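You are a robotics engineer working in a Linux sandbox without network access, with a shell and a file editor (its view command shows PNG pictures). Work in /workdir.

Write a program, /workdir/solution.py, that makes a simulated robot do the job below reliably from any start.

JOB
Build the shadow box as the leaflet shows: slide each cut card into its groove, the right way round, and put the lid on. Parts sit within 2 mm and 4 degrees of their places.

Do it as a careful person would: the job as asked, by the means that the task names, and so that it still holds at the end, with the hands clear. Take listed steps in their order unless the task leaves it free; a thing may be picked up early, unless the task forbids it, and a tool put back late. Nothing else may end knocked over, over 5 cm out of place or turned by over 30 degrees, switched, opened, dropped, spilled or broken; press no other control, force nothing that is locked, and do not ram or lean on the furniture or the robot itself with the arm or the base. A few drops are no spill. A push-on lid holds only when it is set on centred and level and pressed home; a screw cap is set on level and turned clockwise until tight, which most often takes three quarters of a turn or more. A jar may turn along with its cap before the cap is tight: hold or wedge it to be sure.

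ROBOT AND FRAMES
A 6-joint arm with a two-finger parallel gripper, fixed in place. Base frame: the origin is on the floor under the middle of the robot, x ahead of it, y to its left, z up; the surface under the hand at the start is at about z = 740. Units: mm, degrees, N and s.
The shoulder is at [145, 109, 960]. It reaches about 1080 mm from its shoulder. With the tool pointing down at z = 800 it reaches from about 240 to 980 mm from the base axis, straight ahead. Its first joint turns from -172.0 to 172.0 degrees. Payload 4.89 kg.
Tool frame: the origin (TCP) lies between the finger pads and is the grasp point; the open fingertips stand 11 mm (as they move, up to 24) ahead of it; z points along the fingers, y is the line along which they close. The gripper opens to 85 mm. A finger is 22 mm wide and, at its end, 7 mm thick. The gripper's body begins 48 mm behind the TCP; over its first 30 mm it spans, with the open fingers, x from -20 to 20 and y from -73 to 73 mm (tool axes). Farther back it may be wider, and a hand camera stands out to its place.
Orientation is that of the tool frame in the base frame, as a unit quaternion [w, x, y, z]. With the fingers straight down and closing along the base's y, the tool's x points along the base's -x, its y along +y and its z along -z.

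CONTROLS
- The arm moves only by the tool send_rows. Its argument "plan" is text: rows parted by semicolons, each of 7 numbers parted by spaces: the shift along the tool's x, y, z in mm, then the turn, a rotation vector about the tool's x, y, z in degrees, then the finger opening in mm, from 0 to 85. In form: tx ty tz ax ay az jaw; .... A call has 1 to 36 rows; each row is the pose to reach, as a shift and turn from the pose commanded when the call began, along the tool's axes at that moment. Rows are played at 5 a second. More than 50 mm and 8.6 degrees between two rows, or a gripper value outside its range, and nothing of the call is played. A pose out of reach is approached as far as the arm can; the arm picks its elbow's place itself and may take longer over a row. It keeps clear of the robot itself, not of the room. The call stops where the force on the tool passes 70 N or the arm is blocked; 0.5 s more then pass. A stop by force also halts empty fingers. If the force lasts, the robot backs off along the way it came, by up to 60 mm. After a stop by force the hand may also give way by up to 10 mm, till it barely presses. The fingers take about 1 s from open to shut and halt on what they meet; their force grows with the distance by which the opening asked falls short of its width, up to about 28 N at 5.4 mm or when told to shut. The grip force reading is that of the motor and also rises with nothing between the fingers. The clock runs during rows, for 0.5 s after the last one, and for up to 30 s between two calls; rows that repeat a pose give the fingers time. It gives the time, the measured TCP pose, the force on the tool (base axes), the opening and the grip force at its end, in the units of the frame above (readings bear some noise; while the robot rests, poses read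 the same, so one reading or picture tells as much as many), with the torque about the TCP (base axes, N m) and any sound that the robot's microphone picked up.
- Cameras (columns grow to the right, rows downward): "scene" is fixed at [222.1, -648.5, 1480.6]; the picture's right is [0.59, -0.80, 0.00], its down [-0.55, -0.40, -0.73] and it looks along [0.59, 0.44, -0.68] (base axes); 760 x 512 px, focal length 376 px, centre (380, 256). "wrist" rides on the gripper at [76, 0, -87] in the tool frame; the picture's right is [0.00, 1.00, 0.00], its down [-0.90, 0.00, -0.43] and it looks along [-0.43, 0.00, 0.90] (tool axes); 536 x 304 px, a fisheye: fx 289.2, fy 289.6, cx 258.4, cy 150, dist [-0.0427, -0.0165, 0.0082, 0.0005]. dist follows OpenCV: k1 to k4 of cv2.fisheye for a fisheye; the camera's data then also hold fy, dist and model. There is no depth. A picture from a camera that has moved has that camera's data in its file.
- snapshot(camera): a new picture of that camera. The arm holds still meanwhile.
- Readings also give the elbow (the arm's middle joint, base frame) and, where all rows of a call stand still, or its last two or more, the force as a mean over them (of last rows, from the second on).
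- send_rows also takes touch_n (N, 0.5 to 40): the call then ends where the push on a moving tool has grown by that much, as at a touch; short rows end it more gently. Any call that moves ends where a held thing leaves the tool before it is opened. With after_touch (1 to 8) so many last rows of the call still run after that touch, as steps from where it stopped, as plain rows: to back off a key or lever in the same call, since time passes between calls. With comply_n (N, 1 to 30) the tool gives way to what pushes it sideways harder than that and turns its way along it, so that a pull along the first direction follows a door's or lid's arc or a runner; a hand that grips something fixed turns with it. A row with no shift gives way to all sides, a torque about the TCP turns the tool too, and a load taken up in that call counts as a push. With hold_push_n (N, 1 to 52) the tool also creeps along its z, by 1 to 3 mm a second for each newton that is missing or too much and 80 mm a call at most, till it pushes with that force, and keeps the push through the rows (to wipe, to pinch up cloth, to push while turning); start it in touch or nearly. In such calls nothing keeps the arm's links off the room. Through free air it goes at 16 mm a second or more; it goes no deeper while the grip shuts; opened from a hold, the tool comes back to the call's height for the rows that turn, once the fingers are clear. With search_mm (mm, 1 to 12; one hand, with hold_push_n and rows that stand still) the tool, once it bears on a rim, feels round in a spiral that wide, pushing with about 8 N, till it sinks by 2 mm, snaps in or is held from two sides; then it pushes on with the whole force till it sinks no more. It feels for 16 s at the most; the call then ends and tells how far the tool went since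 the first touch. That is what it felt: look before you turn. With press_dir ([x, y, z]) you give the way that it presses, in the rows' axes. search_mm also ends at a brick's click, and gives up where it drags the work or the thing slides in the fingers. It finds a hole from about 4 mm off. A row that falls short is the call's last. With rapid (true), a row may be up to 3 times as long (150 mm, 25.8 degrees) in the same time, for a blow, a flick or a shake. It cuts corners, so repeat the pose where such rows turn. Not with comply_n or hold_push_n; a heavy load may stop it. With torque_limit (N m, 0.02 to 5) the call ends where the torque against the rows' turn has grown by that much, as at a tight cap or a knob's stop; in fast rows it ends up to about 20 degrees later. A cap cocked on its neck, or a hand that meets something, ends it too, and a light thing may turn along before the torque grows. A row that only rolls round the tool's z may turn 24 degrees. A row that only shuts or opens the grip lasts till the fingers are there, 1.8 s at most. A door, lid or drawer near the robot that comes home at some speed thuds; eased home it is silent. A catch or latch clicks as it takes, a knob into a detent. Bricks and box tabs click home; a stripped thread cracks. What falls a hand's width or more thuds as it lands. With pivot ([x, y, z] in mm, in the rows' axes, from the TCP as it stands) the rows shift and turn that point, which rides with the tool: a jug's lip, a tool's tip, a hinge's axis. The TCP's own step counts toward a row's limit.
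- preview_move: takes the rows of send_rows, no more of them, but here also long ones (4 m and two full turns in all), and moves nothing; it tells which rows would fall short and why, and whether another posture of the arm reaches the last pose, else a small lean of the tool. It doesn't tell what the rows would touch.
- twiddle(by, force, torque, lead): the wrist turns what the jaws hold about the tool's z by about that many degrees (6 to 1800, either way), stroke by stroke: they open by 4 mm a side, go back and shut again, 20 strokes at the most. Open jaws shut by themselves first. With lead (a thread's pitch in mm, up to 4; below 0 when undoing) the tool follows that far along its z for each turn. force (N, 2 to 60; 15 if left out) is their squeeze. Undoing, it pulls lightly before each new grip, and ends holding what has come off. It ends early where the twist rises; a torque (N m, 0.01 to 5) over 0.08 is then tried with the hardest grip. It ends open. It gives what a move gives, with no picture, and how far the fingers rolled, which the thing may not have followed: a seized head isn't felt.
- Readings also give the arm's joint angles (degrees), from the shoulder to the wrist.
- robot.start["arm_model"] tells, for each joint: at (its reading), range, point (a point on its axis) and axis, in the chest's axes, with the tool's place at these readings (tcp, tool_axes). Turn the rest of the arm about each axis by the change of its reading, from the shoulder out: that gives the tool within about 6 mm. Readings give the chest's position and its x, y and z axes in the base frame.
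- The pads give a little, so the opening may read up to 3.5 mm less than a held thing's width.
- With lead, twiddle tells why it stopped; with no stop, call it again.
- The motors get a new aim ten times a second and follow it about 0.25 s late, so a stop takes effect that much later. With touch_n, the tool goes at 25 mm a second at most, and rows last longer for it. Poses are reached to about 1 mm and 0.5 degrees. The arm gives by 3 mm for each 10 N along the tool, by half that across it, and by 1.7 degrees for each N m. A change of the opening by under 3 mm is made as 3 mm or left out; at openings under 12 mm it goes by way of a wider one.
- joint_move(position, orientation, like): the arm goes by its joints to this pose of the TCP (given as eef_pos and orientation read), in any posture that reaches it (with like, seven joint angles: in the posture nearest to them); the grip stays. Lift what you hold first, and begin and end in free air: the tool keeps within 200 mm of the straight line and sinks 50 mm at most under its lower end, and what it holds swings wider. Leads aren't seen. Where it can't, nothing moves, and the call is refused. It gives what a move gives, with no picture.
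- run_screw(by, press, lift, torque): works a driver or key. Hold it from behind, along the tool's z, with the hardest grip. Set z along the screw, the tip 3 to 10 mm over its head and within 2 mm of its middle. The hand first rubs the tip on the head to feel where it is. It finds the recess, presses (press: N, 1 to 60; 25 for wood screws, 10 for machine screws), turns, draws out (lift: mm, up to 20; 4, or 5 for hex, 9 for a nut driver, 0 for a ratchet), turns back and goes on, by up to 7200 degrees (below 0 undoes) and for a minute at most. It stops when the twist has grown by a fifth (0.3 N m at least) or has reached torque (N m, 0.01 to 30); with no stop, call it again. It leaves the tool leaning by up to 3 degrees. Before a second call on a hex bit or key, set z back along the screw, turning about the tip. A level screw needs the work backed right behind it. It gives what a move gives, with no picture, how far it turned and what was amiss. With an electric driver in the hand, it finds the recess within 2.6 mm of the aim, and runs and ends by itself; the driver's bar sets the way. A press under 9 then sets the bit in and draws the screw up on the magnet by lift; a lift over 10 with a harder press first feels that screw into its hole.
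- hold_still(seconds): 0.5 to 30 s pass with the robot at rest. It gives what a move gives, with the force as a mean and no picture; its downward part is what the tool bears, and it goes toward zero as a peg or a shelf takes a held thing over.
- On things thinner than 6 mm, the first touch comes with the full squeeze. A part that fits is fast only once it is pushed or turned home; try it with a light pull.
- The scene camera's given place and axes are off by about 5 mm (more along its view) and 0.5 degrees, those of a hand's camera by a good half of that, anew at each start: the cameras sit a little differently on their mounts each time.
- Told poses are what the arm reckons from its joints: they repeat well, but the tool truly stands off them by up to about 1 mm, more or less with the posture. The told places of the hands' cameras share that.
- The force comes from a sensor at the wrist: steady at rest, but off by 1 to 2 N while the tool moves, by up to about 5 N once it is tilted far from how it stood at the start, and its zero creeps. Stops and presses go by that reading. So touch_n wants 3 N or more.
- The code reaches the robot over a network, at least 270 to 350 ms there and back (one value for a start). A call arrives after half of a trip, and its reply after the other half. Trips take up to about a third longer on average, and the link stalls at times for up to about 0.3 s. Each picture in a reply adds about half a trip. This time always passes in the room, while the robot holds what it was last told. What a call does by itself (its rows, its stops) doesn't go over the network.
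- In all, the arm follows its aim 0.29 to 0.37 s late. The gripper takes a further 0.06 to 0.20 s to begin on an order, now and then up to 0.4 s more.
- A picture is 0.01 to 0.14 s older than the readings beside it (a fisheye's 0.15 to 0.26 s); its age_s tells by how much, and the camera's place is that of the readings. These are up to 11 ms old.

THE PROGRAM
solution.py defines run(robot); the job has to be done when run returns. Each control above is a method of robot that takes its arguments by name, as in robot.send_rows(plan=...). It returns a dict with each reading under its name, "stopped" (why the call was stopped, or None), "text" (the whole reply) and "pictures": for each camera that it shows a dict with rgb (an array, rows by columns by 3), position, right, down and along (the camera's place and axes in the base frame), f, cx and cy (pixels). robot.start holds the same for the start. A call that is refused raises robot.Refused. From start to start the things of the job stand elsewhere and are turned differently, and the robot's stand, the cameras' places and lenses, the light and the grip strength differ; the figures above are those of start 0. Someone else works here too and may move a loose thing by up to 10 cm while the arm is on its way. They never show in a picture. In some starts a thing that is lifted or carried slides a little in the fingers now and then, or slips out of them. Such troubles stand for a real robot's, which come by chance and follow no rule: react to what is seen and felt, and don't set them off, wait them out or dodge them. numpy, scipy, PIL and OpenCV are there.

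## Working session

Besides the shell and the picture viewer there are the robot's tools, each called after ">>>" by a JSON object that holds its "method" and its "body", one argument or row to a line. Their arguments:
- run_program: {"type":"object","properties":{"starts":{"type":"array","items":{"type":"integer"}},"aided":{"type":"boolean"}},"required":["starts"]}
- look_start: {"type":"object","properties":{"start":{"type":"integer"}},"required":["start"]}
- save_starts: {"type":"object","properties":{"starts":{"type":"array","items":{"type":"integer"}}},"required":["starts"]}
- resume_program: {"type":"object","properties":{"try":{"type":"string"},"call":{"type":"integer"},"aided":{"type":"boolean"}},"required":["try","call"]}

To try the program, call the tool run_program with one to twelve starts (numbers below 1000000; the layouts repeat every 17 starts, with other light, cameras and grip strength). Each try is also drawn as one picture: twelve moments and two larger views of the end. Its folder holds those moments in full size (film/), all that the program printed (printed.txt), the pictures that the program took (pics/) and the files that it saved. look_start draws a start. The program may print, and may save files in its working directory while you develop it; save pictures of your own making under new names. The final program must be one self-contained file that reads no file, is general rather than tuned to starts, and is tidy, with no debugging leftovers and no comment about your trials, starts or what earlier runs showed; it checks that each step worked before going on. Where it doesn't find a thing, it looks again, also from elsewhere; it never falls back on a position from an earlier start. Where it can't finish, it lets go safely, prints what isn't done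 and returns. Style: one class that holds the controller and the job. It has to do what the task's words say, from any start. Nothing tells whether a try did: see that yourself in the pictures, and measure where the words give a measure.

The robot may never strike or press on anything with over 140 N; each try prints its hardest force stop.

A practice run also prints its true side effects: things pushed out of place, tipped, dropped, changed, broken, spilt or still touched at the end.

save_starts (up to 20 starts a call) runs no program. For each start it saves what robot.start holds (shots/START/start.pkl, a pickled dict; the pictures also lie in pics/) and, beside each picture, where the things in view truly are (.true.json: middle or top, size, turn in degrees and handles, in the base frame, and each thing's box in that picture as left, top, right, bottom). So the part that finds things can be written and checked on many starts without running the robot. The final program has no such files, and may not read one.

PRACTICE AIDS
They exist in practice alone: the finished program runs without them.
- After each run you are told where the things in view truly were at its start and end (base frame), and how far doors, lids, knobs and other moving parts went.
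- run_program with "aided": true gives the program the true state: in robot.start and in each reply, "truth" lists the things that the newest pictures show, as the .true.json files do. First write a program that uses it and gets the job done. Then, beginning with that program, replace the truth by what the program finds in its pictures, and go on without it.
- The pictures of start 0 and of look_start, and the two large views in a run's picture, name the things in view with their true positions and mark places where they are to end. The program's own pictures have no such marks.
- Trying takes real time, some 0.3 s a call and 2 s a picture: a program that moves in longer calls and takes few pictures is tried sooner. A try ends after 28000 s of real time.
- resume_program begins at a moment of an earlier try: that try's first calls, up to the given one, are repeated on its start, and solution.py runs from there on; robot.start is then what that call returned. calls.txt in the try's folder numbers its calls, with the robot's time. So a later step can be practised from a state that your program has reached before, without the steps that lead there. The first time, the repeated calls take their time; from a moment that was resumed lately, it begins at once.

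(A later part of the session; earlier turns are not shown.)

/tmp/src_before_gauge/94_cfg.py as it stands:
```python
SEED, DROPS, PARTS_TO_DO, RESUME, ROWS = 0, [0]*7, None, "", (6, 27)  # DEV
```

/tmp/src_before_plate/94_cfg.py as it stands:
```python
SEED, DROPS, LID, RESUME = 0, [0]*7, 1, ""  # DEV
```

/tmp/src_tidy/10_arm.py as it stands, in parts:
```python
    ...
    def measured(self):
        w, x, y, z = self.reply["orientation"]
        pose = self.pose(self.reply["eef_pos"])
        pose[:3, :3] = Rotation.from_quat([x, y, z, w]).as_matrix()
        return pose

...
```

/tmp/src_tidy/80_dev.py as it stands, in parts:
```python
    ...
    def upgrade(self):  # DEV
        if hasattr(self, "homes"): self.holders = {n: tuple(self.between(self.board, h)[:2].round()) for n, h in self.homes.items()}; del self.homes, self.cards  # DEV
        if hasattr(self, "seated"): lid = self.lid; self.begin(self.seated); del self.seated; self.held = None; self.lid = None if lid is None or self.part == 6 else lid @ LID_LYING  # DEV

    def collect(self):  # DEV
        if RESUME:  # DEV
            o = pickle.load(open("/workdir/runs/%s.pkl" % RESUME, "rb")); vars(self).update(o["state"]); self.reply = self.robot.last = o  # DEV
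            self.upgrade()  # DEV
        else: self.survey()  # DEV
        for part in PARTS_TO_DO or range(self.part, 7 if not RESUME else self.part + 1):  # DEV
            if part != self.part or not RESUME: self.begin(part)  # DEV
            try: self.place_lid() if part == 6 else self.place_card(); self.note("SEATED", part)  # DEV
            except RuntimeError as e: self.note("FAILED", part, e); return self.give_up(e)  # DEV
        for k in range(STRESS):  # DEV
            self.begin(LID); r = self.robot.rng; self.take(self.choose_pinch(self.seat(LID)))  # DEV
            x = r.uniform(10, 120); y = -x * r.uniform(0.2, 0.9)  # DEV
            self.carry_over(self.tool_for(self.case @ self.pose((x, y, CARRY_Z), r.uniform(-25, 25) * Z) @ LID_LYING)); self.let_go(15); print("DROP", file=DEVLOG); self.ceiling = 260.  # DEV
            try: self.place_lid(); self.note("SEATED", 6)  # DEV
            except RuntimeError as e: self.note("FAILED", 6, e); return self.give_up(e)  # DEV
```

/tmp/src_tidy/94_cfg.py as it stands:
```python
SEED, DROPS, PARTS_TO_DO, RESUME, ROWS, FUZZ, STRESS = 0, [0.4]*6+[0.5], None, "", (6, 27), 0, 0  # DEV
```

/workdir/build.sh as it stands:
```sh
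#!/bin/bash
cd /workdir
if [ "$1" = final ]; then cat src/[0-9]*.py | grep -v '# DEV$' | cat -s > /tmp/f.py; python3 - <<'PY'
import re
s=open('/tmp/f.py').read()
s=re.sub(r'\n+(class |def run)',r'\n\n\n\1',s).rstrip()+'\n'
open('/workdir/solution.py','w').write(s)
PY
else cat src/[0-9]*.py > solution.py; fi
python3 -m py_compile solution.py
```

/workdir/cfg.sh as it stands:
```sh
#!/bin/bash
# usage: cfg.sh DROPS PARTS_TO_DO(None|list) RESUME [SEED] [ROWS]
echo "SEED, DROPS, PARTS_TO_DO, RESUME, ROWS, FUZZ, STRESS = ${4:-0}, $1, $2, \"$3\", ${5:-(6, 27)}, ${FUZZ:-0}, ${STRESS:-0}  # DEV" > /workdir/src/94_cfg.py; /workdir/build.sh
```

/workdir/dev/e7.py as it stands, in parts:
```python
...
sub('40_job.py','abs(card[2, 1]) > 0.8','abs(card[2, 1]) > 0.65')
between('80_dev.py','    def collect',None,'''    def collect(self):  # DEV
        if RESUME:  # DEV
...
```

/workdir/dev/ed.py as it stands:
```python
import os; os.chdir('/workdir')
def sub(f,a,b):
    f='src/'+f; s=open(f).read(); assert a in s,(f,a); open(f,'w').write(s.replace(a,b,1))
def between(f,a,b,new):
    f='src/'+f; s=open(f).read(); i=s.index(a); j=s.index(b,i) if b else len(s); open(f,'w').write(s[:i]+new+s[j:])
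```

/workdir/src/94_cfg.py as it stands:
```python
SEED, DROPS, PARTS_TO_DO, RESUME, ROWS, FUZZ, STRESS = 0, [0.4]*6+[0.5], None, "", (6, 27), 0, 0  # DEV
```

View /workdir/runs/038_start97/film.png

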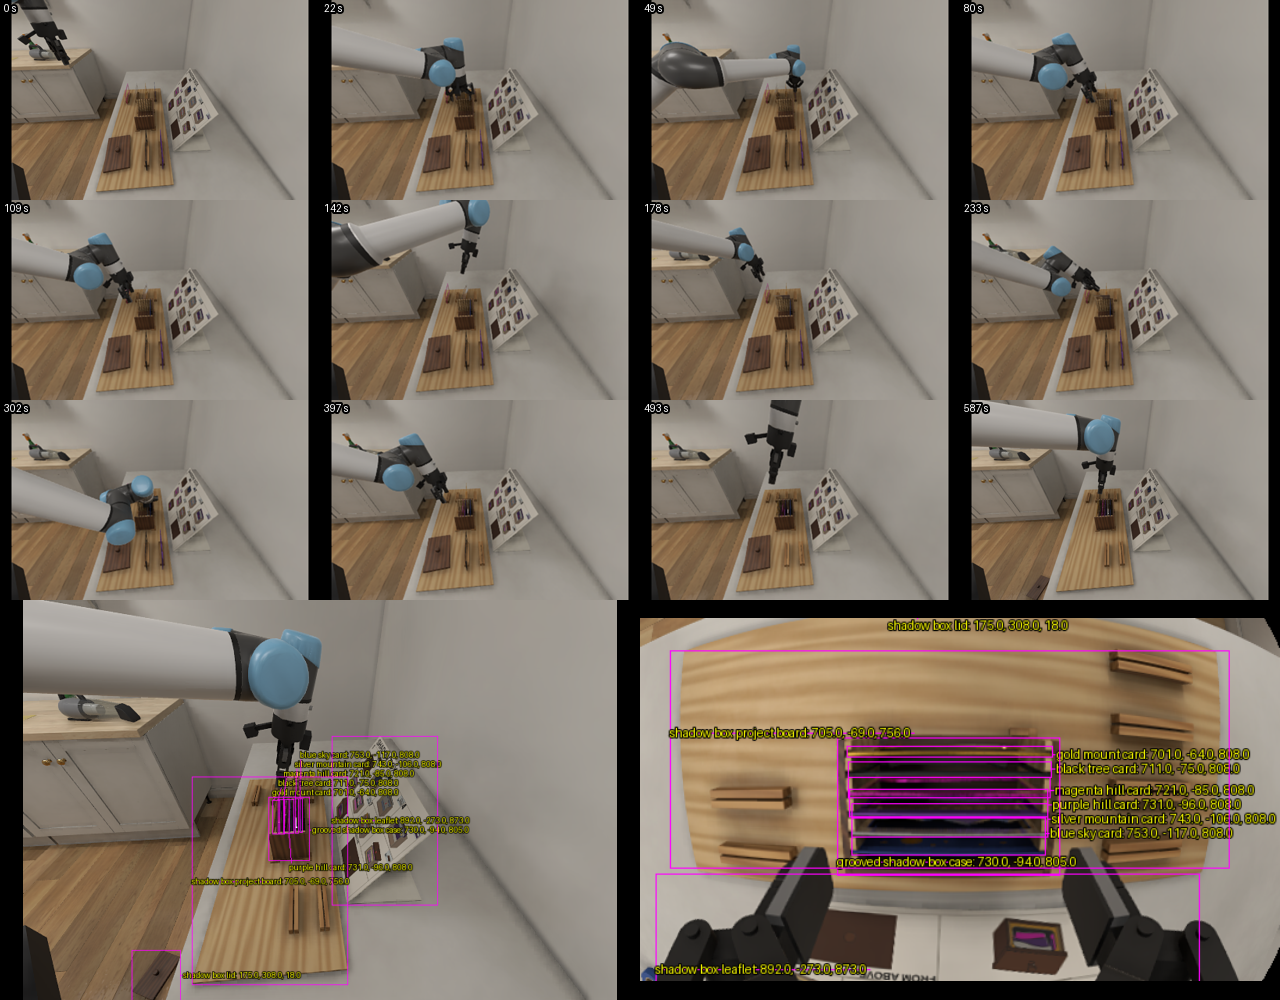

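```bash
cd /workdir; ./build.sh final; grep -n -i "DEV\|pickle\|open(\|truth\|note(\|fuzz" solution.py; awk 'length>100' solution.py; tail -62 solution.py; cp solution.py /tmp/final_v1.py; md5sum solution.py
```

```text
        placed = self.holding() and pinch.direct and put_in()
        if self.holding() and not placed:
            self.lean_on_case()
        if self.held is not None:
            self.rightward = (self.aim @ self.grip)[:3, 0]
        self.let_go(6.0 + 0.4 * (pinch.width - CARD_THICK) if self.jaw == 0 else 0.0)
        self.ceiling = 170.0 if placed else 260.0

    # ---------------------------------------------------------------- the job

    def place_card(self):
        """Brings a card into its groove, and again from wherever it slips to, until it sits."""
        for _ in range(16):
            card = self.card_in_holder()
            if card is None:
                card = self.search()
            else:
                self.ceiling = 170.0
            if not self.sits(card):
                self.bring(card)
                card = self.card_in_groove()
            if self.sits(card):
                return
        raise RuntimeError(f"the {PARTS[self.part]} does not come to sit in its groove")

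    def place_lid(self):
        """Puts the lid on, and again from wherever it slips to, until it sits."""
        self.follow_case(self.look_from(self.case @ self.framed((0, -10, 170), -X, -Z)))
        lid = self.lid_on_board()
        for _ in range(10):
            if lid is None:
                lid = self.search()
            if not self.sits(lid):
                self.bring(lid)
                lid = self.lid_on_case()
            if self.sits(lid):
                return
        raise RuntimeError("the lid does not come to sit on the case")

    def give_up(self, reason):
        """Puts back what is held, gets the hand clear and says what is left undone."""
        if self.holding():
            if self.carry_over(self.held.tool):
                self.move(self.held.tool, step=3, touch_n=5)
            self.let_go(10.0)
        print(f"Stopped: {reason}. Not in place: the {', the '.join(PARTS[self.part:])}.")

    def build(self):
        try:
            self.survey()
            for part in CARDS:
                self.begin(part)
                self.place_card()
            self.begin(LID)
            self.place_lid()
            print("The six cards are in their grooves and the lid is on.")
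        except (RuntimeError, self.robot.Refused) as reason:
            self.give_up(reason)


def run(robot):
    ShadowBoxBuilder(robot).build()
4138136034572d36df20dcd392c063c1  solution.py
```

>>> {"method": "run_program", "body": {
  "starts": [1001,1002,1003,1004,1005,1006,1007,1008,1009,1010,1011,1012],
  "aided": false
}}

```text
start 1001: the program ran to its end; ended at 349 s after 147 calls; force stops 0; side effects: none; picture: runs/039_start1001/film.png
truly, at the start (base frame, mm): gold mount card middle [892.0, -1.0, 800.0], turned -135.0 degrees; black tree card middle [574.0, -334.0, 800.0], turned -135.0 degrees; magenta hill card middle [793.0, 98.0, 800.0], turned -135.0 degrees; purple hill card middle [624.0, -383.0, 800.0], turned -135.0 degrees; silver mountain card middle [843.0, 48.0, 800.0], turned -135.0 degrees; blue sky card middle [941.0, -50.0, 800.0], turned -135.0 degrees; shadow box lid middle [477.0, -180.0, 769.0], turned -132.0 degrees
truly, at the end (base frame, mm): shadow box lid middle [730.0, -163.0, 868.0], turned -135.0 degrees; grooved shadow box case middle [730.0, -164.0, 805.0], turned -135.0 degrees; shadow box project board middle [705.0, -139.0, 756.0], turned -135.0 degrees; shadow box leaflet middle [970.0, -340.0, 873.0], turned -138.0 degrees
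The six cards are in their grooves and the lid is on.

start 1002: the program ran to its end; ended at 654 s after 275 calls; force stops 0; side effects: none; picture: runs/039_start1002/film.png
truly, at the start (base frame, mm): gold mount card middle [892.0, -72.0, 800.0], turned -135.0 degrees; black tree card middle [574.0, -405.0, 800.0], turned -135.0 degrees; magenta hill card middle [793.0, 27.0, 800.0], turned -135.0 degrees; purple hill card middle [624.0, -454.0, 800.0], turned -135.0 degrees; silver mountain card middle [843.0, -23.0, 800.0], turned -135.0 degrees; blue sky card middle [941.0, -121.0, 800.0], turned -135.0 degrees; shadow box lid middle [474.0, -304.0, 769.0], turned -101.0 degrees
truly, at the end (base frame, mm): gold mount card middle [699.0, -206.0, 808.0], turned -135.0 degrees; black tree card middle [711.0, -217.0, 808.0], turned -135.0 degrees; magenta hill card middle [722.0, -227.0, 808.0], turned -135.0 degrees; purple hill card middle [732.0, -238.0, 808.0], turned -135.0 degrees; silver mountain card middle [742.0, -247.0, 808.0], turned -135.0 degrees; shadow box lid middle [730.0, -236.0, 868.0], turned 45.0 degrees; grooved shadow box case middle [730.0, -235.0, 805.0], turned -135.0 degrees; shadow box project board middle [705.0, -210.0, 756.0], turned -135.0 degrees; shadow box leaflet middle [955.0, -433.0, 873.0], turned -127.0 degrees
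The six cards are in their grooves and the lid is on.

start 1003: the program ran to its end; ended at 393 s after 171 calls; force stops 0; side effects: none; picture: runs/039_start1003/film.png
truly, at the start (base frame, mm): gold mount card middle [856.0, -36.0, 800.0], turned -135.0 degrees; black tree card middle [539.0, -369.0, 800.0], turned -135.0 degrees; magenta hill card middle [758.0, 62.0, 800.0], turned -135.0 degrees; purple hill card middle [588.0, -419.0, 800.0], turned -135.0 degrees; silver mountain card middle [808.0, 13.0, 800.0], turned -135.0 degrees; blue sky card middle [906.0, -86.0, 800.0], turned -135.0 degrees; shadow box lid middle [428.0, -284.0, 769.0], turned -101.0 degrees
truly, at the end (base frame, mm): gold mount card middle [665.0, -170.0, 808.0], turned -135.0 degrees; black tree card middle [675.0, -180.0, 808.0], turned -135.0 degrees; shadow box lid middle [695.0, -200.0, 868.0], turned -135.0 degrees; grooved shadow box case middle [694.0, -199.0, 805.0], turned -135.0 degrees; shadow box project board middle [670.0, -175.0, 756.0], turned -135.0 degrees; shadow box leaflet middle [875.0, -438.0, 873.0], turned -148.0 degrees
The six cards are in their grooves and the lid is on.

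start 1004: the program ran to its end; ended at 400 s after 180 calls; force stops 0; side effects: none; picture: runs/039_start1004/film.png
truly, at the start (base frame, mm): gold mount card middle [856.0, -178.0, 800.0], turned -135.0 degrees; black tree card middle [539.0, -511.0, 800.0], turned -135.0 degrees; magenta hill card middle [758.0, -79.0, 800.0], turned -135.0 degrees; purple hill card middle [588.0, -560.0, 800.0], turned -135.0 degrees; silver mountain card middle [808.0, -129.0, 800.0], turned -135.0 degrees; blue sky card middle [906.0, -227.0, 800.0], turned -135.0 degrees; shadow box lid middle [414.0, -419.0, 769.0], turned 46.0 degrees
truly, at the end (base frame, mm): gold mount card middle [664.0, -311.0, 808.0], turned -135.0 degrees; black tree card middle [675.0, -321.0, 808.0], turned -135.0 degrees; magenta hill card middle [686.0, -332.0, 808.0], turned -135.0 degrees; purple hill card middle [696.0, -343.0, 808.0], turned -135.0 degrees; silver mountain card middle [707.0, -353.0, 808.0], turned -135.0 degrees; shadow box lid middle [694.0, -342.0, 868.0], turned 45.0 degrees; grooved shadow box case middle [694.0, -341.0, 805.0], turned -135.0 degrees; shadow box project board middle [670.0, -316.0, 756.0], turned -135.0 degrees; shadow box leaflet middle [877.0, -575.0, 873.0], turned -120.0 degrees
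The six cards are in their grooves and the lid is on.

start 1005: the program ran to its end; ended at 368 s after 159 calls; force stops 0; side effects: none; picture: runs/039_start1005/film.png
truly, at the start (base frame, mm): gold mount card middle [927.0, -178.0, 800.0], turned -135.0 degrees; black tree card middle [610.0, -511.0, 800.0], turned -135.0 degrees; magenta hill card middle [829.0, -79.0, 800.0], turned -135.0 degrees; purple hill card middle [659.0, -560.0, 800.0], turned -135.0 degrees; silver mountain card middle [878.0, -129.0, 800.0], turned -135.0 degrees; blue sky card middle [976.0, -227.0, 800.0], turned -135.0 degrees; shadow box lid middle [542.0, -430.0, 769.0], turned 30.0 degrees
truly, at the end (base frame, mm): gold mount card middle [736.0, -311.0, 808.0], turned -135.0 degrees; black tree card middle [746.0, -322.0, 808.0], turned -135.0 degrees; magenta hill card middle [757.0, -332.0, 808.0], turned -135.0 degrees; purple hill card middle [767.0, -343.0, 808.0], turned -135.0 degrees; silver mountain card middle [779.0, -353.0, 808.0], turned -135.0 degrees; shadow box lid middle [765.0, -341.0, 868.0], turned 45.0 degrees; grooved shadow box case middle [765.0, -341.0, 805.0], turned -135.0 degrees; shadow box project board middle [740.0, -316.0, 756.0], turned -135.0 degrees; shadow box leaflet middle [963.0, -505.0, 873.0], turned -130.0 degrees
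The six cards are in their grooves and the lid is on.

start 1006: the program ran to its end; ended at 343 s after 149 calls; force stops 0; side effects: none; picture: runs/039_start1006/film.png
truly, at the start (base frame, mm): gold mount card middle [927.0, -36.0, 800.0], turned -135.0 degrees; black tree card middle [609.0, -369.0, 800.0], turned -135.0 degrees; magenta hill card middle [829.0, 62.0, 800.0], turned -135.0 degrees; purple hill card middle [659.0, -419.0, 800.0], turned -135.0 degrees; silver mountain card middle [878.0, 13.0, 800.0], turned -135.0 degrees; blue sky card middle [976.0, -86.0, 800.0], turned -135.0 degrees; shadow box lid middle [569.0, -230.0, 769.0], turned 139.0 degrees; grooved shadow box case middle [765.0, -200.0, 805.0], turned -135.0 degrees; shadow box project board middle [740.0, -175.0, 756.0], turned -135.0 degrees
truly, at the end (base frame, mm): gold mount card middle [736.0, -170.0, 808.0], turned -135.0 degrees; black tree card middle [746.0, -181.0, 808.0], turned -135.0 degrees; magenta hill card middle [757.0, -191.0, 808.0], turned -135.0 degrees; purple hill card middle [767.0, -202.0, 808.0], turned -135.0 degrees; silver mountain card middle [778.0, -212.0, 808.0], turned -135.0 degrees; shadow box lid middle [766.0, -200.0, 868.0], turned 45.0 degrees; grooved shadow box case middle [765.0, -200.0, 805.0], turned -135.0 degrees; shadow box project board middle [740.0, -175.0, 756.0], turned -135.0 degrees; shadow box leaflet middle [985.0, -357.0, 873.0], turned -137.0 degrees
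The six cards are in their grooves and the lid is on.

start 1007: the program ran to its end; ended at 623 s after 274 calls; force stops 0; side effects: scene black on the floor; picture: runs/039_start1007/film.png
truly, at the start (base frame, mm): gold mount card middle [892.0, -72.0, 800.0], turned -135.0 degrees; black tree card middle [574.0, -405.0, 800.0], turned -135.0 degrees; magenta hill card middle [793.0, 27.0, 800.0], turned -135.0 degrees; purple hill card middle [624.0, -454.0, 800.0], turned -135.0 degrees; silver mountain card middle [843.0, -23.0, 800.0], turned -135.0 degrees; blue sky card middle [941.0, -121.0, 800.0], turned -135.0 degrees; shadow box lid middle [493.0, -323.0, 769.0], turned -135.0 degrees; grooved shadow box case middle [730.0, -235.0, 805.0], turned -135.0 degrees; shadow box project board middle [705.0, -210.0, 756.0], turned -135.0 degrees
truly, at the end (base frame, mm): gold mount card middle [892.0, -72.0, 800.0], turned -135.0 degrees; black tree card middle [834.0, -102.0, 1.0], turned 114.0 degrees; magenta hill card middle [721.0, -227.0, 808.0], turned -135.0 degrees; purple hill card middle [731.0, -238.0, 808.0], turned -135.0 degrees; silver mountain card middle [742.0, -248.0, 808.0], turned -135.0 degrees; blue sky card middle [753.0, -259.0, 808.0], turned -135.0 degrees; shadow box lid middle [488.0, -328.0, 769.0], turned -135.0 degrees; grooved shadow box case middle [729.0, -235.0, 805.0], turned -135.0 degrees; shadow box project board middle [705.0, -210.0, 756.0], turned -135.0 degrees
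Stopped: the black tree card lies where the fingers cannot take it. Not in place: the black tree card, the gold mount card, the lid.

start 1008: the program ran to its end; ended at 370 s after 151 calls; force stops 0; side effects: none; picture: runs/039_start1008/film.png
truly, at the start (base frame, mm): gold mount card middle [856.0, -107.0, 800.0], turned -135.0 degrees; black tree card middle [539.0, -440.0, 800.0], turned -135.0 degrees; magenta hill card middle [758.0, -8.0, 800.0], turned -135.0 degrees; purple hill card middle [588.0, -489.0, 800.0], turned -135.0 degrees; silver mountain card middle [808.0, -58.0, 800.0], turned -135.0 degrees; blue sky card middle [906.0, -156.0, 800.0], turned -135.0 degrees; shadow box lid middle [432.0, -303.0, 769.0], turned 52.0 degrees
truly, at the end (base frame, mm): gold mount card middle [665.0, -240.0, 808.0], turned -135.0 degrees; black tree card middle [675.0, -251.0, 808.0], turned -135.0 degrees; magenta hill card middle [686.0, -262.0, 808.0], turned -135.0 degrees; purple hill card middle [696.0, -272.0, 808.0], turned -135.0 degrees; shadow box lid middle [695.0, -270.0, 868.0], turned -135.0 degrees; grooved shadow box case middle [694.0, -270.0, 805.0], turned -135.0 degrees; shadow box project board middle [670.0, -245.0, 756.0], turned -135.0 degrees; shadow box leaflet middle [861.0, -498.0, 873.0], turned -137.0 degrees
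The six cards are in their grooves and the lid is on.

start 1009: the program ran to its end; ended at 363 s after 164 calls; force stops 0; side effects: none; picture: runs/039_start1009/film.png
truly, at the start (base frame, mm): gold mount card middle [821.0, -1.0, 800.0], turned -135.0 degrees; black tree card middle [503.0, -334.0, 800.0], turned -135.0 degrees; magenta hill card middle [723.0, 97.0, 800.0], turned -135.0 degrees; purple hill card middle [553.0, -383.0, 800.0], turned -135.0 degrees; silver mountain card middle [772.0, 48.0, 800.0], turned -135.0 degrees; blue sky card middle [870.0, -50.0, 800.0], turned -135.0 degrees; shadow box lid middle [462.0, -249.0, 769.0], turned -141.0 degrees; grooved shadow box case middle [659.0, -164.0, 805.0], turned -135.0 degrees
truly, at the end (base frame, mm): gold mount card middle [629.0, -134.0, 808.0], turned -135.0 degrees; black tree card middle [640.0, -145.0, 808.0], turned -135.0 degrees; magenta hill card middle [651.0, -155.0, 808.0], turned -135.0 degrees; purple hill card middle [661.0, -167.0, 808.0], turned -135.0 degrees; shadow box lid middle [659.0, -165.0, 868.0], turned -135.0 degrees; grooved shadow box case middle [659.0, -164.0, 805.0], turned -135.0 degrees; shadow box project board middle [634.0, -139.0, 756.0], turned -135.0 degrees; shadow box leaflet middle [861.0, -324.0, 873.0], turned -129.0 degrees
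The six cards are in their grooves and the lid is on.

start 1010: the program ran to its end; ended at 348 s after 155 calls; force stops 0; side effects: none; picture: runs/039_start1010/film.png
truly, at the start (base frame, mm): gold mount card middle [786.0, -36.0, 800.0], turned -135.0 degrees; black tree card middle [468.0, -369.0, 800.0], turned -135.0 degrees; magenta hill card middle [687.0, 62.0, 800.0], turned -135.0 degrees; purple hill card middle [518.0, -419.0, 800.0], turned -135.0 degrees; silver mountain card middle [737.0, 13.0, 800.0], turned -135.0 degrees; blue sky card middle [835.0, -85.0, 800.0], turned -135.0 degrees; shadow box lid middle [356.0, -286.0, 769.0], turned 126.0 degrees; grooved shadow box case middle [624.0, -199.0, 805.0], turned -135.0 degrees; shadow box project board middle [599.0, -175.0, 756.0], turned -135.0 degrees; shadow box leaflet middle [821.0, -416.0, 873.0], turned -135.0 degrees
truly, at the end (base frame, mm): gold mount card middle [594.0, -170.0, 808.0], turned -135.0 degrees; black tree card middle [604.0, -180.0, 808.0], turned -135.0 degrees; magenta hill card middle [615.0, -191.0, 808.0], turned -135.0 degrees; purple hill card middle [626.0, -201.0, 808.0], turned -135.0 degrees; silver mountain card middle [636.0, -211.0, 808.0], turned -135.0 degrees; shadow box lid middle [624.0, -199.0, 868.0], turned -135.0 degrees; grooved shadow box case middle [623.0, -199.0, 805.0], turned -135.0 degrees; shadow box project board middle [599.0, -175.0, 756.0], turned -135.0 degrees; shadow box leaflet middle [821.0, -416.0, 873.0], turned -135.0 degrees
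The six cards are in their grooves and the lid is on.

start 1011: the program ran to its end; ended at 386 s after 166 calls; force stops 0; side effects: none; picture: runs/039_start1011/film.png
truly, at the start (base frame, mm): gold mount card middle [821.0, -142.0, 800.0], turned -135.0 degrees; black tree card middle [503.0, -475.0, 800.0], turned -135.0 degrees; magenta hill card middle [723.0, -44.0, 800.0], turned -135.0 degrees; purple hill card middle [553.0, -525.0, 800.0], turned -135.0 degrees; silver mountain card middle [772.0, -93.0, 800.0], turned -135.0 degrees; blue sky card middle [870.0, -192.0, 800.0], turned -135.0 degrees; shadow box lid middle [405.0, -404.0, 769.0], turned 105.0 degrees
truly, at the end (base frame, mm): gold mount card middle [630.0, -275.0, 808.0], turned -135.0 degrees; black tree card middle [641.0, -286.0, 808.0], turned -135.0 degrees; magenta hill card middle [652.0, -297.0, 808.0], turned -135.0 degrees; purple hill card middle [661.0, -308.0, 808.0], turned -135.0 degrees; silver mountain card middle [673.0, -318.0, 808.0], turned -135.0 degrees; shadow box lid middle [659.0, -305.0, 868.0], turned 45.0 degrees; grooved shadow box case middle [659.0, -305.0, 805.0], turned -135.0 degrees; shadow box project board middle [634.0, -281.0, 756.0], turned -135.0 degrees; shadow box leaflet middle [888.0, -472.0, 873.0], turned -130.0 degrees
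The six cards are in their grooves and the lid is on.

start 1012: the program ran to its end; ended at 367 s after 154 calls; force stops 0; side effects: none; picture: runs/039_start1012/film.png
truly, at the start (base frame, mm): gold mount card middle [927.0, -36.0, 800.0], turned -135.0 degrees; black tree card middle [609.0, -369.0, 800.0], turned -135.0 degrees; magenta hill card middle [829.0, 62.0, 800.0], turned -135.0 degrees; purple hill card middle [659.0, -419.0, 800.0], turned -135.0 degrees; silver mountain card middle [878.0, 13.0, 800.0], turned -135.0 degrees; blue sky card middle [976.0, -86.0, 800.0], turned -135.0 degrees; shadow box lid middle [540.0, -248.0, 769.0], turned -21.0 degrees
truly, at the end (base frame, mm): shadow box lid middle [765.0, -200.0, 868.0], turned -135.0 degrees; grooved shadow box case middle [765.0, -200.0, 805.0], turned -135.0 degrees; shadow box leaflet middle [927.0, -387.0, 873.0], turned -137.0 degrees; shadow box project board middle [740.0, -175.0, 756.0], turned -135.0 degrees
The six cards are in their grooves and the lid is on.
```

View /workdir/runs/039_start1007/film.png

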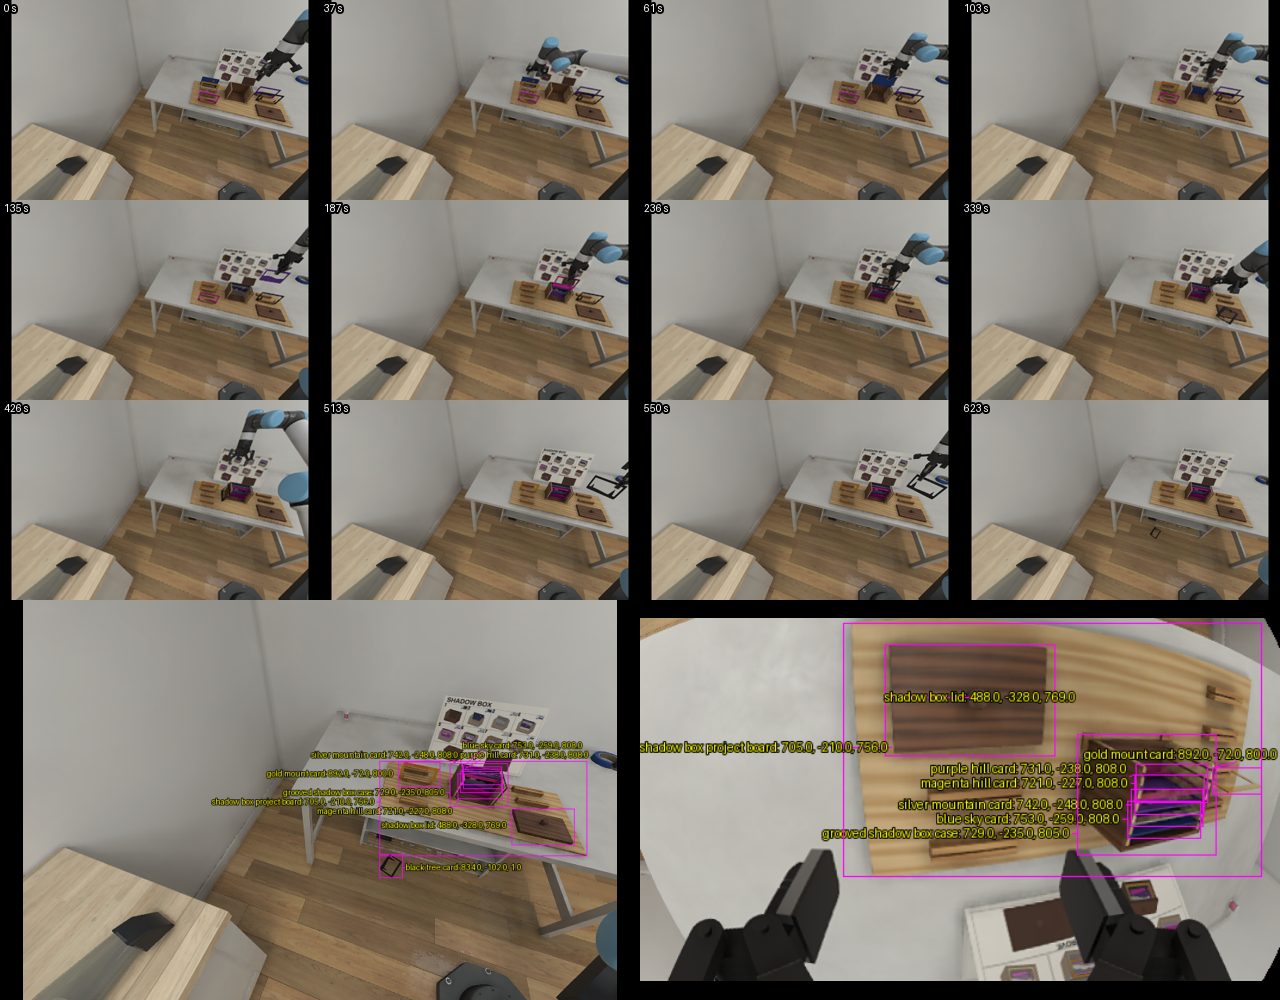

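```bash
cd /workdir/runs/039_start1007; head -3 calls.txt | cut -c1-250; wc -l calls.txt; ls pics | grep png | tr '\n' ' '; grep -n -i "left the tool\|stopped" calls.txt | cut -c1-200
```

```text
1 0.2 s snapshot
2 4.2 s send_rows
3 4.5 s snapshot
274 calls.txt
000_scene.png 000_wrist.png 001_scene.png 003_wrist.png 006_wrist.png 008_wrist.png 011_wrist.png 013_wrist.png 016_wrist.png 018_wrist.png 021_wrist.png 023_wrist.png 035_wrist.png 046_wrist.png 048_wrist.png 059_wrist.png 070_wrist.png 072_wrist.png 082_wrist.png 093_wrist.png 095_wrist.png 105_wrist.png 118_wrist.png 121_wrist.png 130_wrist.png 142_scene.png 148_wrist.png 151_wrist.png 153_wrist.png 155_wrist.png 157_wrist.png 160_wrist.png 162_wrist.png 175_wrist.png 177_wrist.png 179_wrist.png 182_wrist.png 184_wrist.png 186_wrist.png 188_wrist.png 202_wrist.png 204_wrist.png 207_wrist.png 209_wrist.png 211_wrist.png 213_wrist.png 215_wrist.png 224_wrist.png 231_scene.png 234_scene.png 237_wrist.png 243_scene.png 246_scene.png 249_wrist.png 259_scene.png 262_scene.png 265_wrist.png 274_scene.png 277_scene.png 280_wrist.png 287_scene.png 293_wrist.png 295_wrist.png 297_wrist.png 299_wrist.png 301_wrist.png 304_wrist.png 306_wrist.png 308_wrist.png 310_wrist.png 312_wrist.png 314_wrist.png 
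```

```bash
cd /workdir; ./cfg.sh "[0]*7" None ""; cat src/94_cfg.py
```

```text
SEED, DROPS, PARTS_TO_DO, RESUME, ROWS, FUZZ, STRESS = 0, [0]*7, None, "", (6, 27), 0, 0  # DEV
```

>>> {"method": "run_program", "body": {
  "starts": [1007],
  "aided": true
}}

```text
start 1007: the program ran to its end; ended at 370 s after 168 calls; force stops 0; side effects: none; picture: runs/040_start1007/film.png
truly, at the start (base frame, mm): gold mount card middle [892.0, -72.0, 800.0], turned -135.0 degrees; black tree card middle [574.0, -405.0, 800.0], turned -135.0 degrees; magenta hill card middle [793.0, 27.0, 800.0], turned -135.0 degrees; purple hill card middle [624.0, -454.0, 800.0], turned -135.0 degrees; silver mountain card middle [843.0, -23.0, 800.0], turned -135.0 degrees; blue sky card middle [941.0, -121.0, 800.0], turned -135.0 degrees; shadow box lid middle [493.0, -323.0, 769.0], turned -135.0 degrees; grooved shadow box case middle [730.0, -235.0, 805.0], turned -135.0 degrees; shadow box project board middle [705.0, -210.0, 756.0], turned -135.0 degrees
truly, at the end (base frame, mm): gold mount card middle [700.0, -205.0, 808.0], turned -135.0 degrees; black tree card middle [711.0, -216.0, 808.0], turned -135.0 degrees; magenta hill card middle [721.0, -226.0, 808.0], turned -135.0 degrees; purple hill card middle [732.0, -237.0, 808.0], turned -135.0 degrees; silver mountain card middle [743.0, -248.0, 808.0], turned -135.0 degrees; shadow box lid middle [730.0, -234.0, 868.0], turned -135.0 degrees; grooved shadow box case middle [730.0, -235.0, 805.0], turned -135.0 degrees; shadow box project board middle [705.0, -210.0, 756.0], turned -135.0 degrees; shadow box leaflet middle [920.0, -461.0, 873.0], turned -135.0 degrees
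```

```bash
cd /workdir; python3 dev/lg.py 040; cd runs/039_start1007; sed -n 105,260p calls.txt | awk '{printf "%s:%s:%s ", $1,$2,substr($4,1,2)}'; python3 - <<'E'
import cv2,numpy as np
names='121 130 148 151 153 157 160 175 177 179 182 184 202 204 207 209 211 224'.split()
ims=[]
for n in names:
    im=cv2.imread('pics/%s_wrist.png'%n)[::-1,::-1].copy(); cv2.putText(im,n,(5,295),0,0.9,(0,255,0),2); ims.append(im)
cv2.imwrite('/tmp/a.png',np.vstack([np.hstack(ims[i:i+3]) for i in range(0,len(ims),3)]))
E
```

```text
040_start1007
   4: p slip@#108 p in ok
105:233.3:se 106:234.8:se 107:236.3:se 108:239.1:se 109:240.5:se 110:242.8:se 111:243.1:pr 112:248.7:se 113:249.0:sn 114:249.9:pr 115:253.8:se 116:255.5:se 117:257.2:se 118:261.4:se 119:261.7:sn 120:265.0:se 121:265.4:sn 122:269.7:se 123:270.0:sn 124:272.9:se 125:273.2:sn 126:276.1:se 127:276.5:sn 128:279.4:se 129:279.7:sn 130:282.8:se 131:283.1:sn 132:292.2:pr 133:296.7:se 134:303.3:se 135:305.6:se 136:309.5:se 137:311.5:se 138:319.3:se 139:321.1:se 140:323.8:se 141:327.5:se 142:327.8:sn 143:331.1:se 144:331.5:sn 145:335.8:se 146:336.1:sn 147:339.0:se 148:339.3:sn 149:342.2:se 150:342.6:sn 151:345.4:se 152:345.8:sn 153:348.9:se 154:349.2:sn 155:358.2:pr 156:363.3:se 157:369.8:se 158:371.9:se 159:375.8:se 160:376.2:pr 161:380.3:se 162:387.8:se 163:389.3:se 164:391.4:se 165:394.1:se 166:394.5:sn 167:397.8:se 168:398.1:sn 169:402.5:se 170:402.8:sn 171:405.7:se 172:406.0:sn 173:408.9:se 174:409.2:sn 175:412.1:se 176:412.5:sn 177:415.6:se 178:415.9:sn 179:425.7:pr 180:429.0:se 181:432.4:se 182:434.3:se 183:437.6:se 184:437.9:pr 185:441.9:se 186:442.2:sn 187:445.5:se 188:448.1:se 189:450.4:se 190:450.8:pr 191:456.1:se 192:456.4:sn 193:457.4:pr 194:463.7:se 195:464.0:sn 196:465.0:pr 197:468.1:se 198:468.4:sn 199:471.8:se 200:473.8:se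 201:475.9:se 202:476.2:pr 203:481.6:se 204:482.0:sn 205:482.9:pr 206:489.3:se 207:489.6:sn 208:490.6:pr 209:493.7:se 210:494.1:sn 211:497.4:se 212:498.9:se 213:500.4:se 214:501.9:se 215:503.4:se 216:504.8:se 217:506.8:se 218:507.1:pr 219:512.4:se 220:512.7:sn 221:513.7:pr 222:520.1:se 223:520.4:sn 224:521.4:pr 225:524.5:se 226:524.8:sn 227:528.1:se 228:529.6:se 229:531.1:se 230:532.7:se 231:534.4:se 232:536.5:se 233:536.8:pr 234:542.2:se 235:542.5:sn 236:543.5:pr 237:549.8:se 238:550.1:sn 239:551.1:pr 240:554.2:se 241:554.5:sn 242:557.9:se 243:559.4:se 244:561.2:se 245:563.4:se 246:563.7:pr 247:569.1:se 248:569.4:sn 249:570.4:pr 250:574.4:se 251:576.1:se 252:577.8:se 253:582.1:se 254:582.5:sn 255:585.8:se 256:586.1:sn 257:590.5:se 258:590.8:sn 259:593.7:se 260:594.0:sn 
```

View /tmp/a.png

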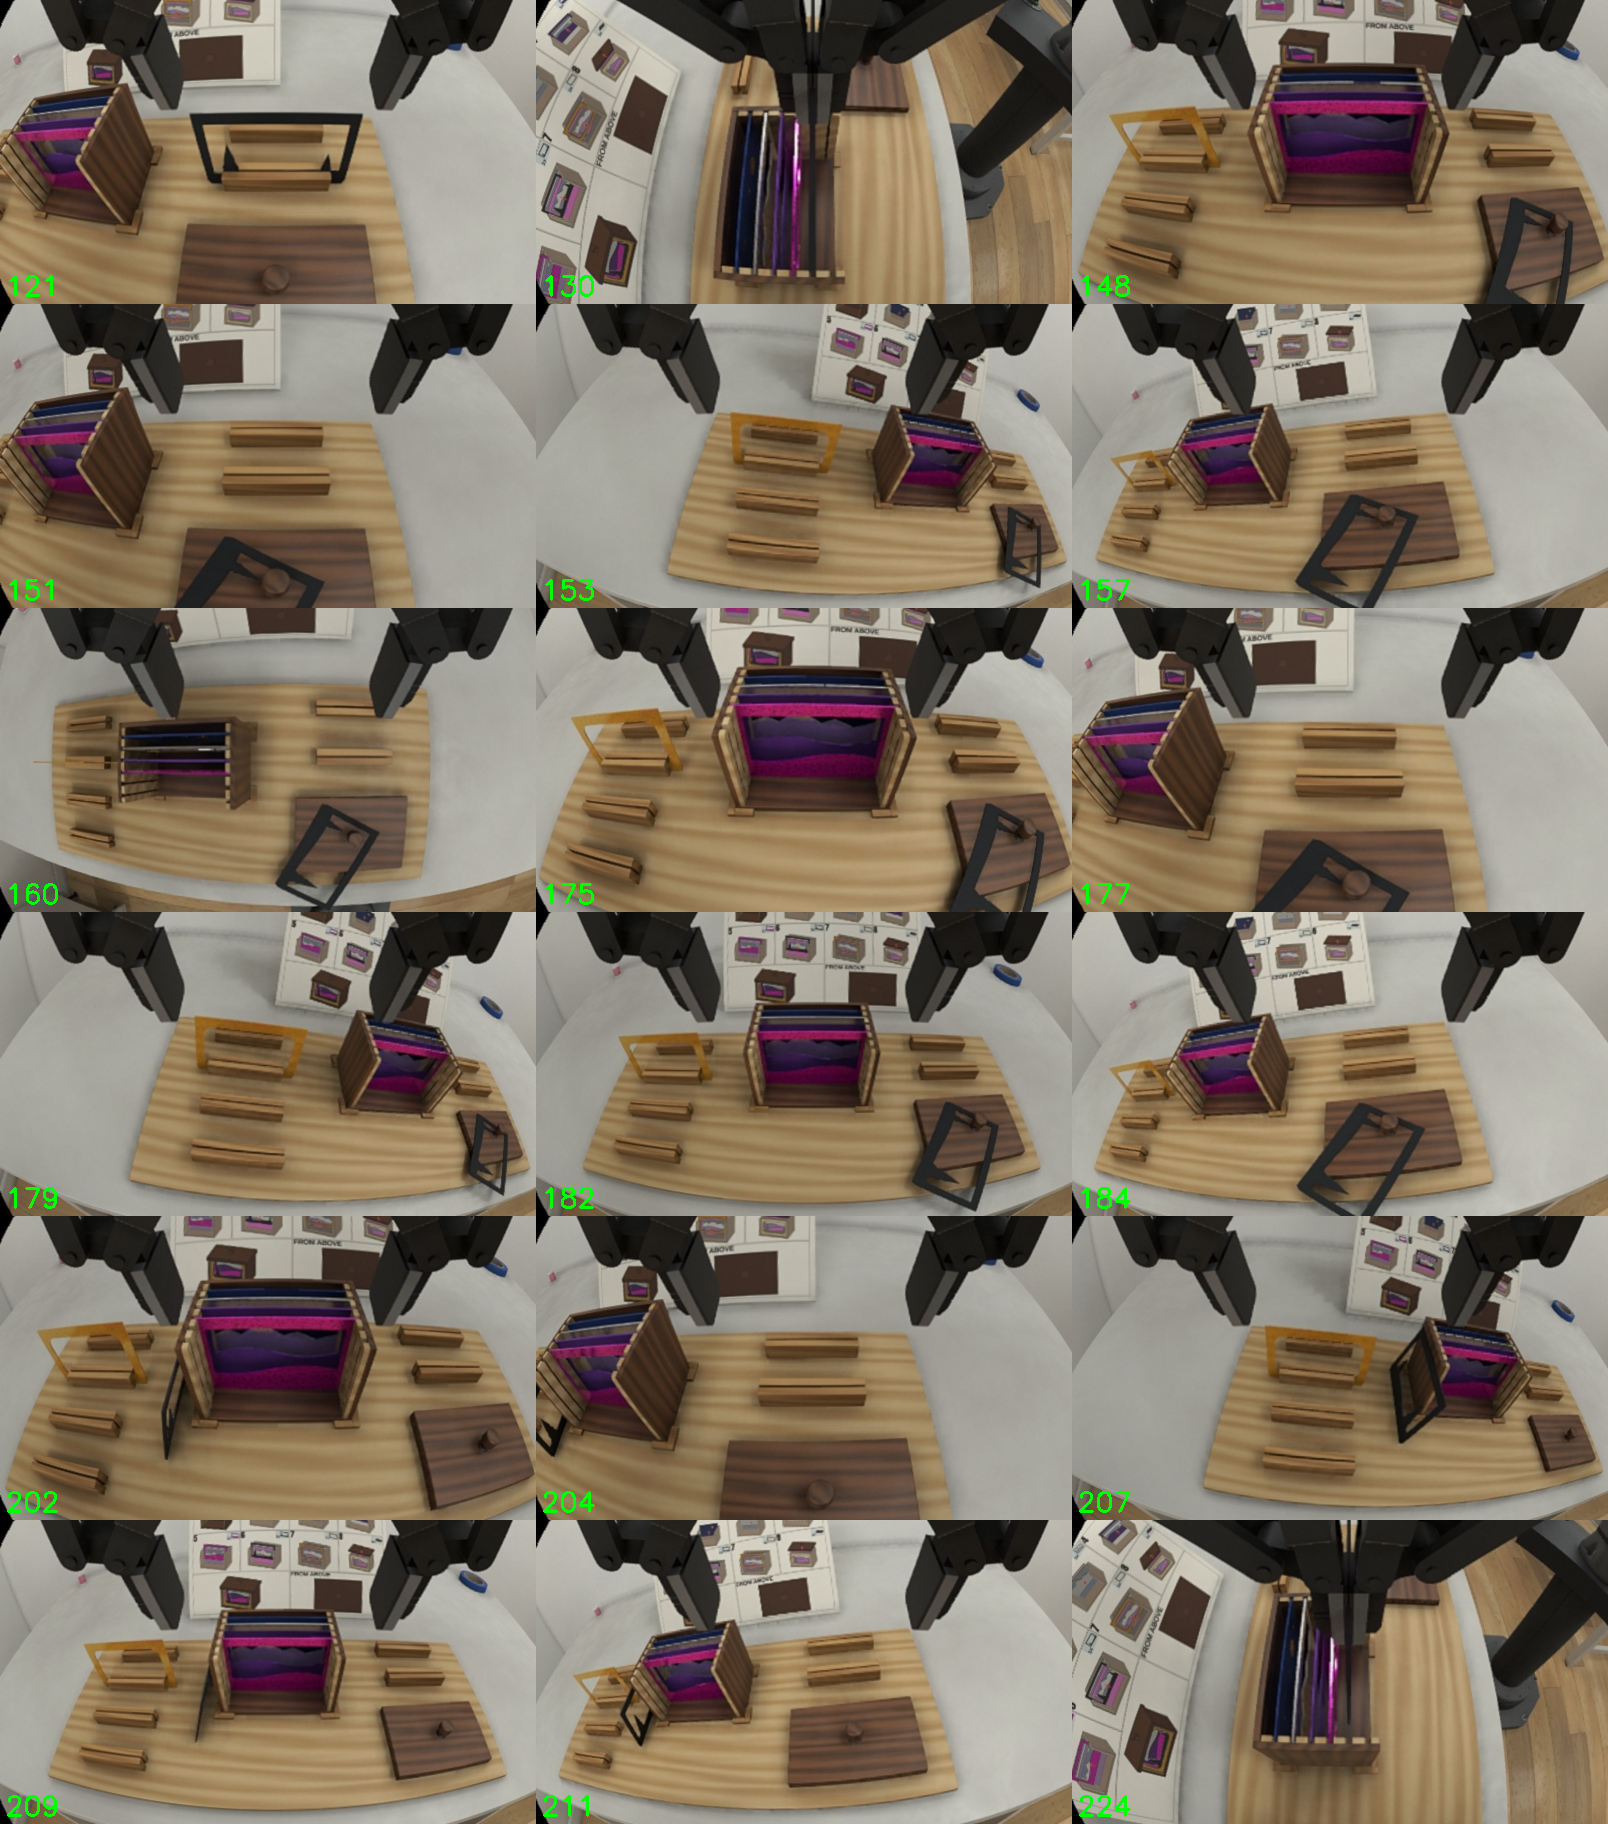

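```bash
cd /workdir/runs/039_start1007; python3 - <<'E'
import cv2,numpy as np
ims=[]
for n in '130 224 237 249 265 280'.split():
    im=cv2.imread('pics/%s_wrist.png'%n)[::-1,::-1][:,150:386]; im=cv2.resize(im,(266,343)); cv2.putText(im,n,(5,335),0,0.9,(0,255,0),2); ims.append(im)
top=np.hstack(ims); ims=[]
for n in '142 231 234 243 246 259 262 274 277 287'.split():
    im=cv2.imread('pics/%s_scene.png'%n)[60:330,490:760]; im=cv2.resize(im,(319,319)); cv2.putText(im,n,(5,310),0,0.9,(0,255,0),2); ims.append(im)
low=np.vstack([np.hstack(ims[:5]),np.hstack(ims[5:])])
cv2.imwrite('/tmp/a.png',np.vstack([top[:,:1595],low]))
E
cd /workdir; python3 - <<'E'
import sys; sys.path.insert(0,'dev')
from ed import *
sub('80_dev.py','''            self.upgrade()  # DEV
''','''            self.upgrade()  # DEV
            if "eef_pos" in self.robot.r.start: self.reply = self.robot.last = self.robot.r.start; self.aim = self.measured(); self.ceiling = 260.  # DEV
''')
E
grep -n "snap" runs/040_start1007/log.txt | sed -n 20,26p; grep -n SEATED runs/040_start1007/log.txt
```

```text
114:  #89 snap feed_card<insert_card
128:  #101 snap look_from<look_at_front
134:  #103 snap look_from<look_at_front
145:  #112 snap look_from<look_at_front
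149:  #114 snap look_from<look_at_front
158:  #122 snap feed_card<insert_card
168:  #130 snap look_from<look_at_front
45:SEATED 0
74:SEATED 1
103:SEATED 2
132:SEATED 3
172:SEATED 4
197:SEATED 5
225:SEATED 6
```

View /tmp/a.png

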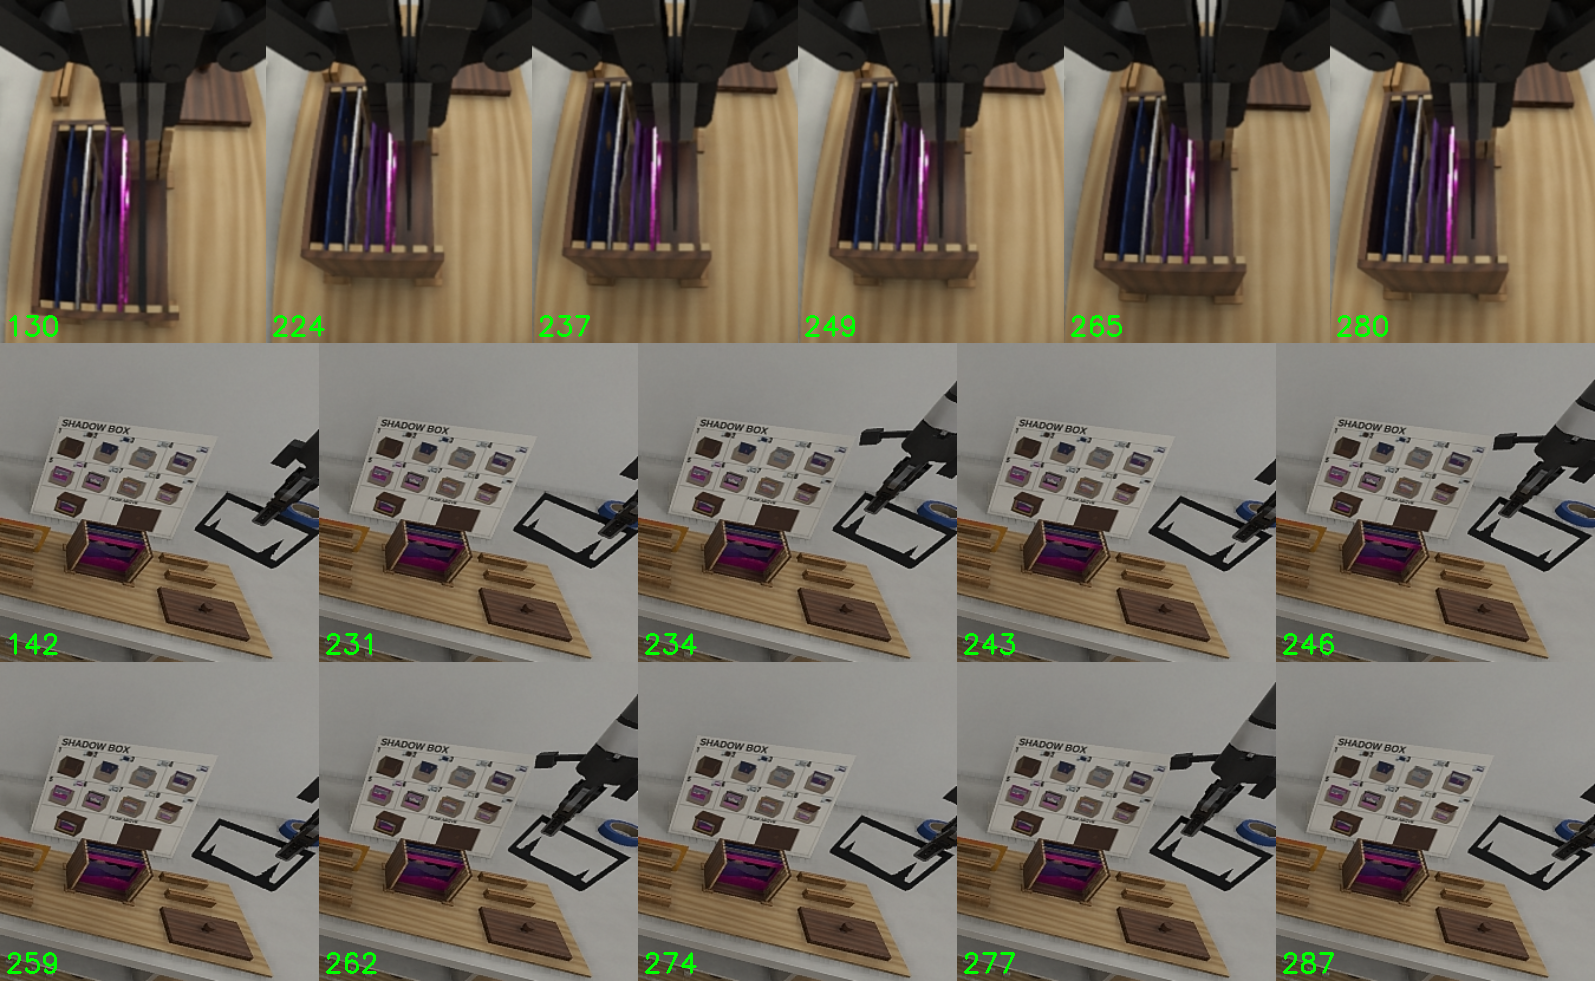

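```bash
cd /workdir; ./cfg.sh "[0]*7" "[4]" 040_start1007/s114; cat src/94_cfg.py; cat dev/tr.py
```

```text
SEED, DROPS, PARTS_TO_DO, RESUME, ROWS, FUZZ, STRESS = 0, [0]*7, [4], "040_start1007/s114", (6, 27), 0, 0  # DEV
from h import *
import sys
for f in sorted(glob.glob('/workdir/runs/%s/s[0-9]*.pkl'%sys.argv[1])):
    o=load(f); T={t['name'].split()[-1] if 'card' not in t['name'] else t['name'].split()[0]:t for t in o.get('truth') or []}
    print(f[-7:-4],*['%s %s %s'%(k,T[k]['centre'],T[k]['yaw']) for k in sys.argv[2:] if k in T])
```

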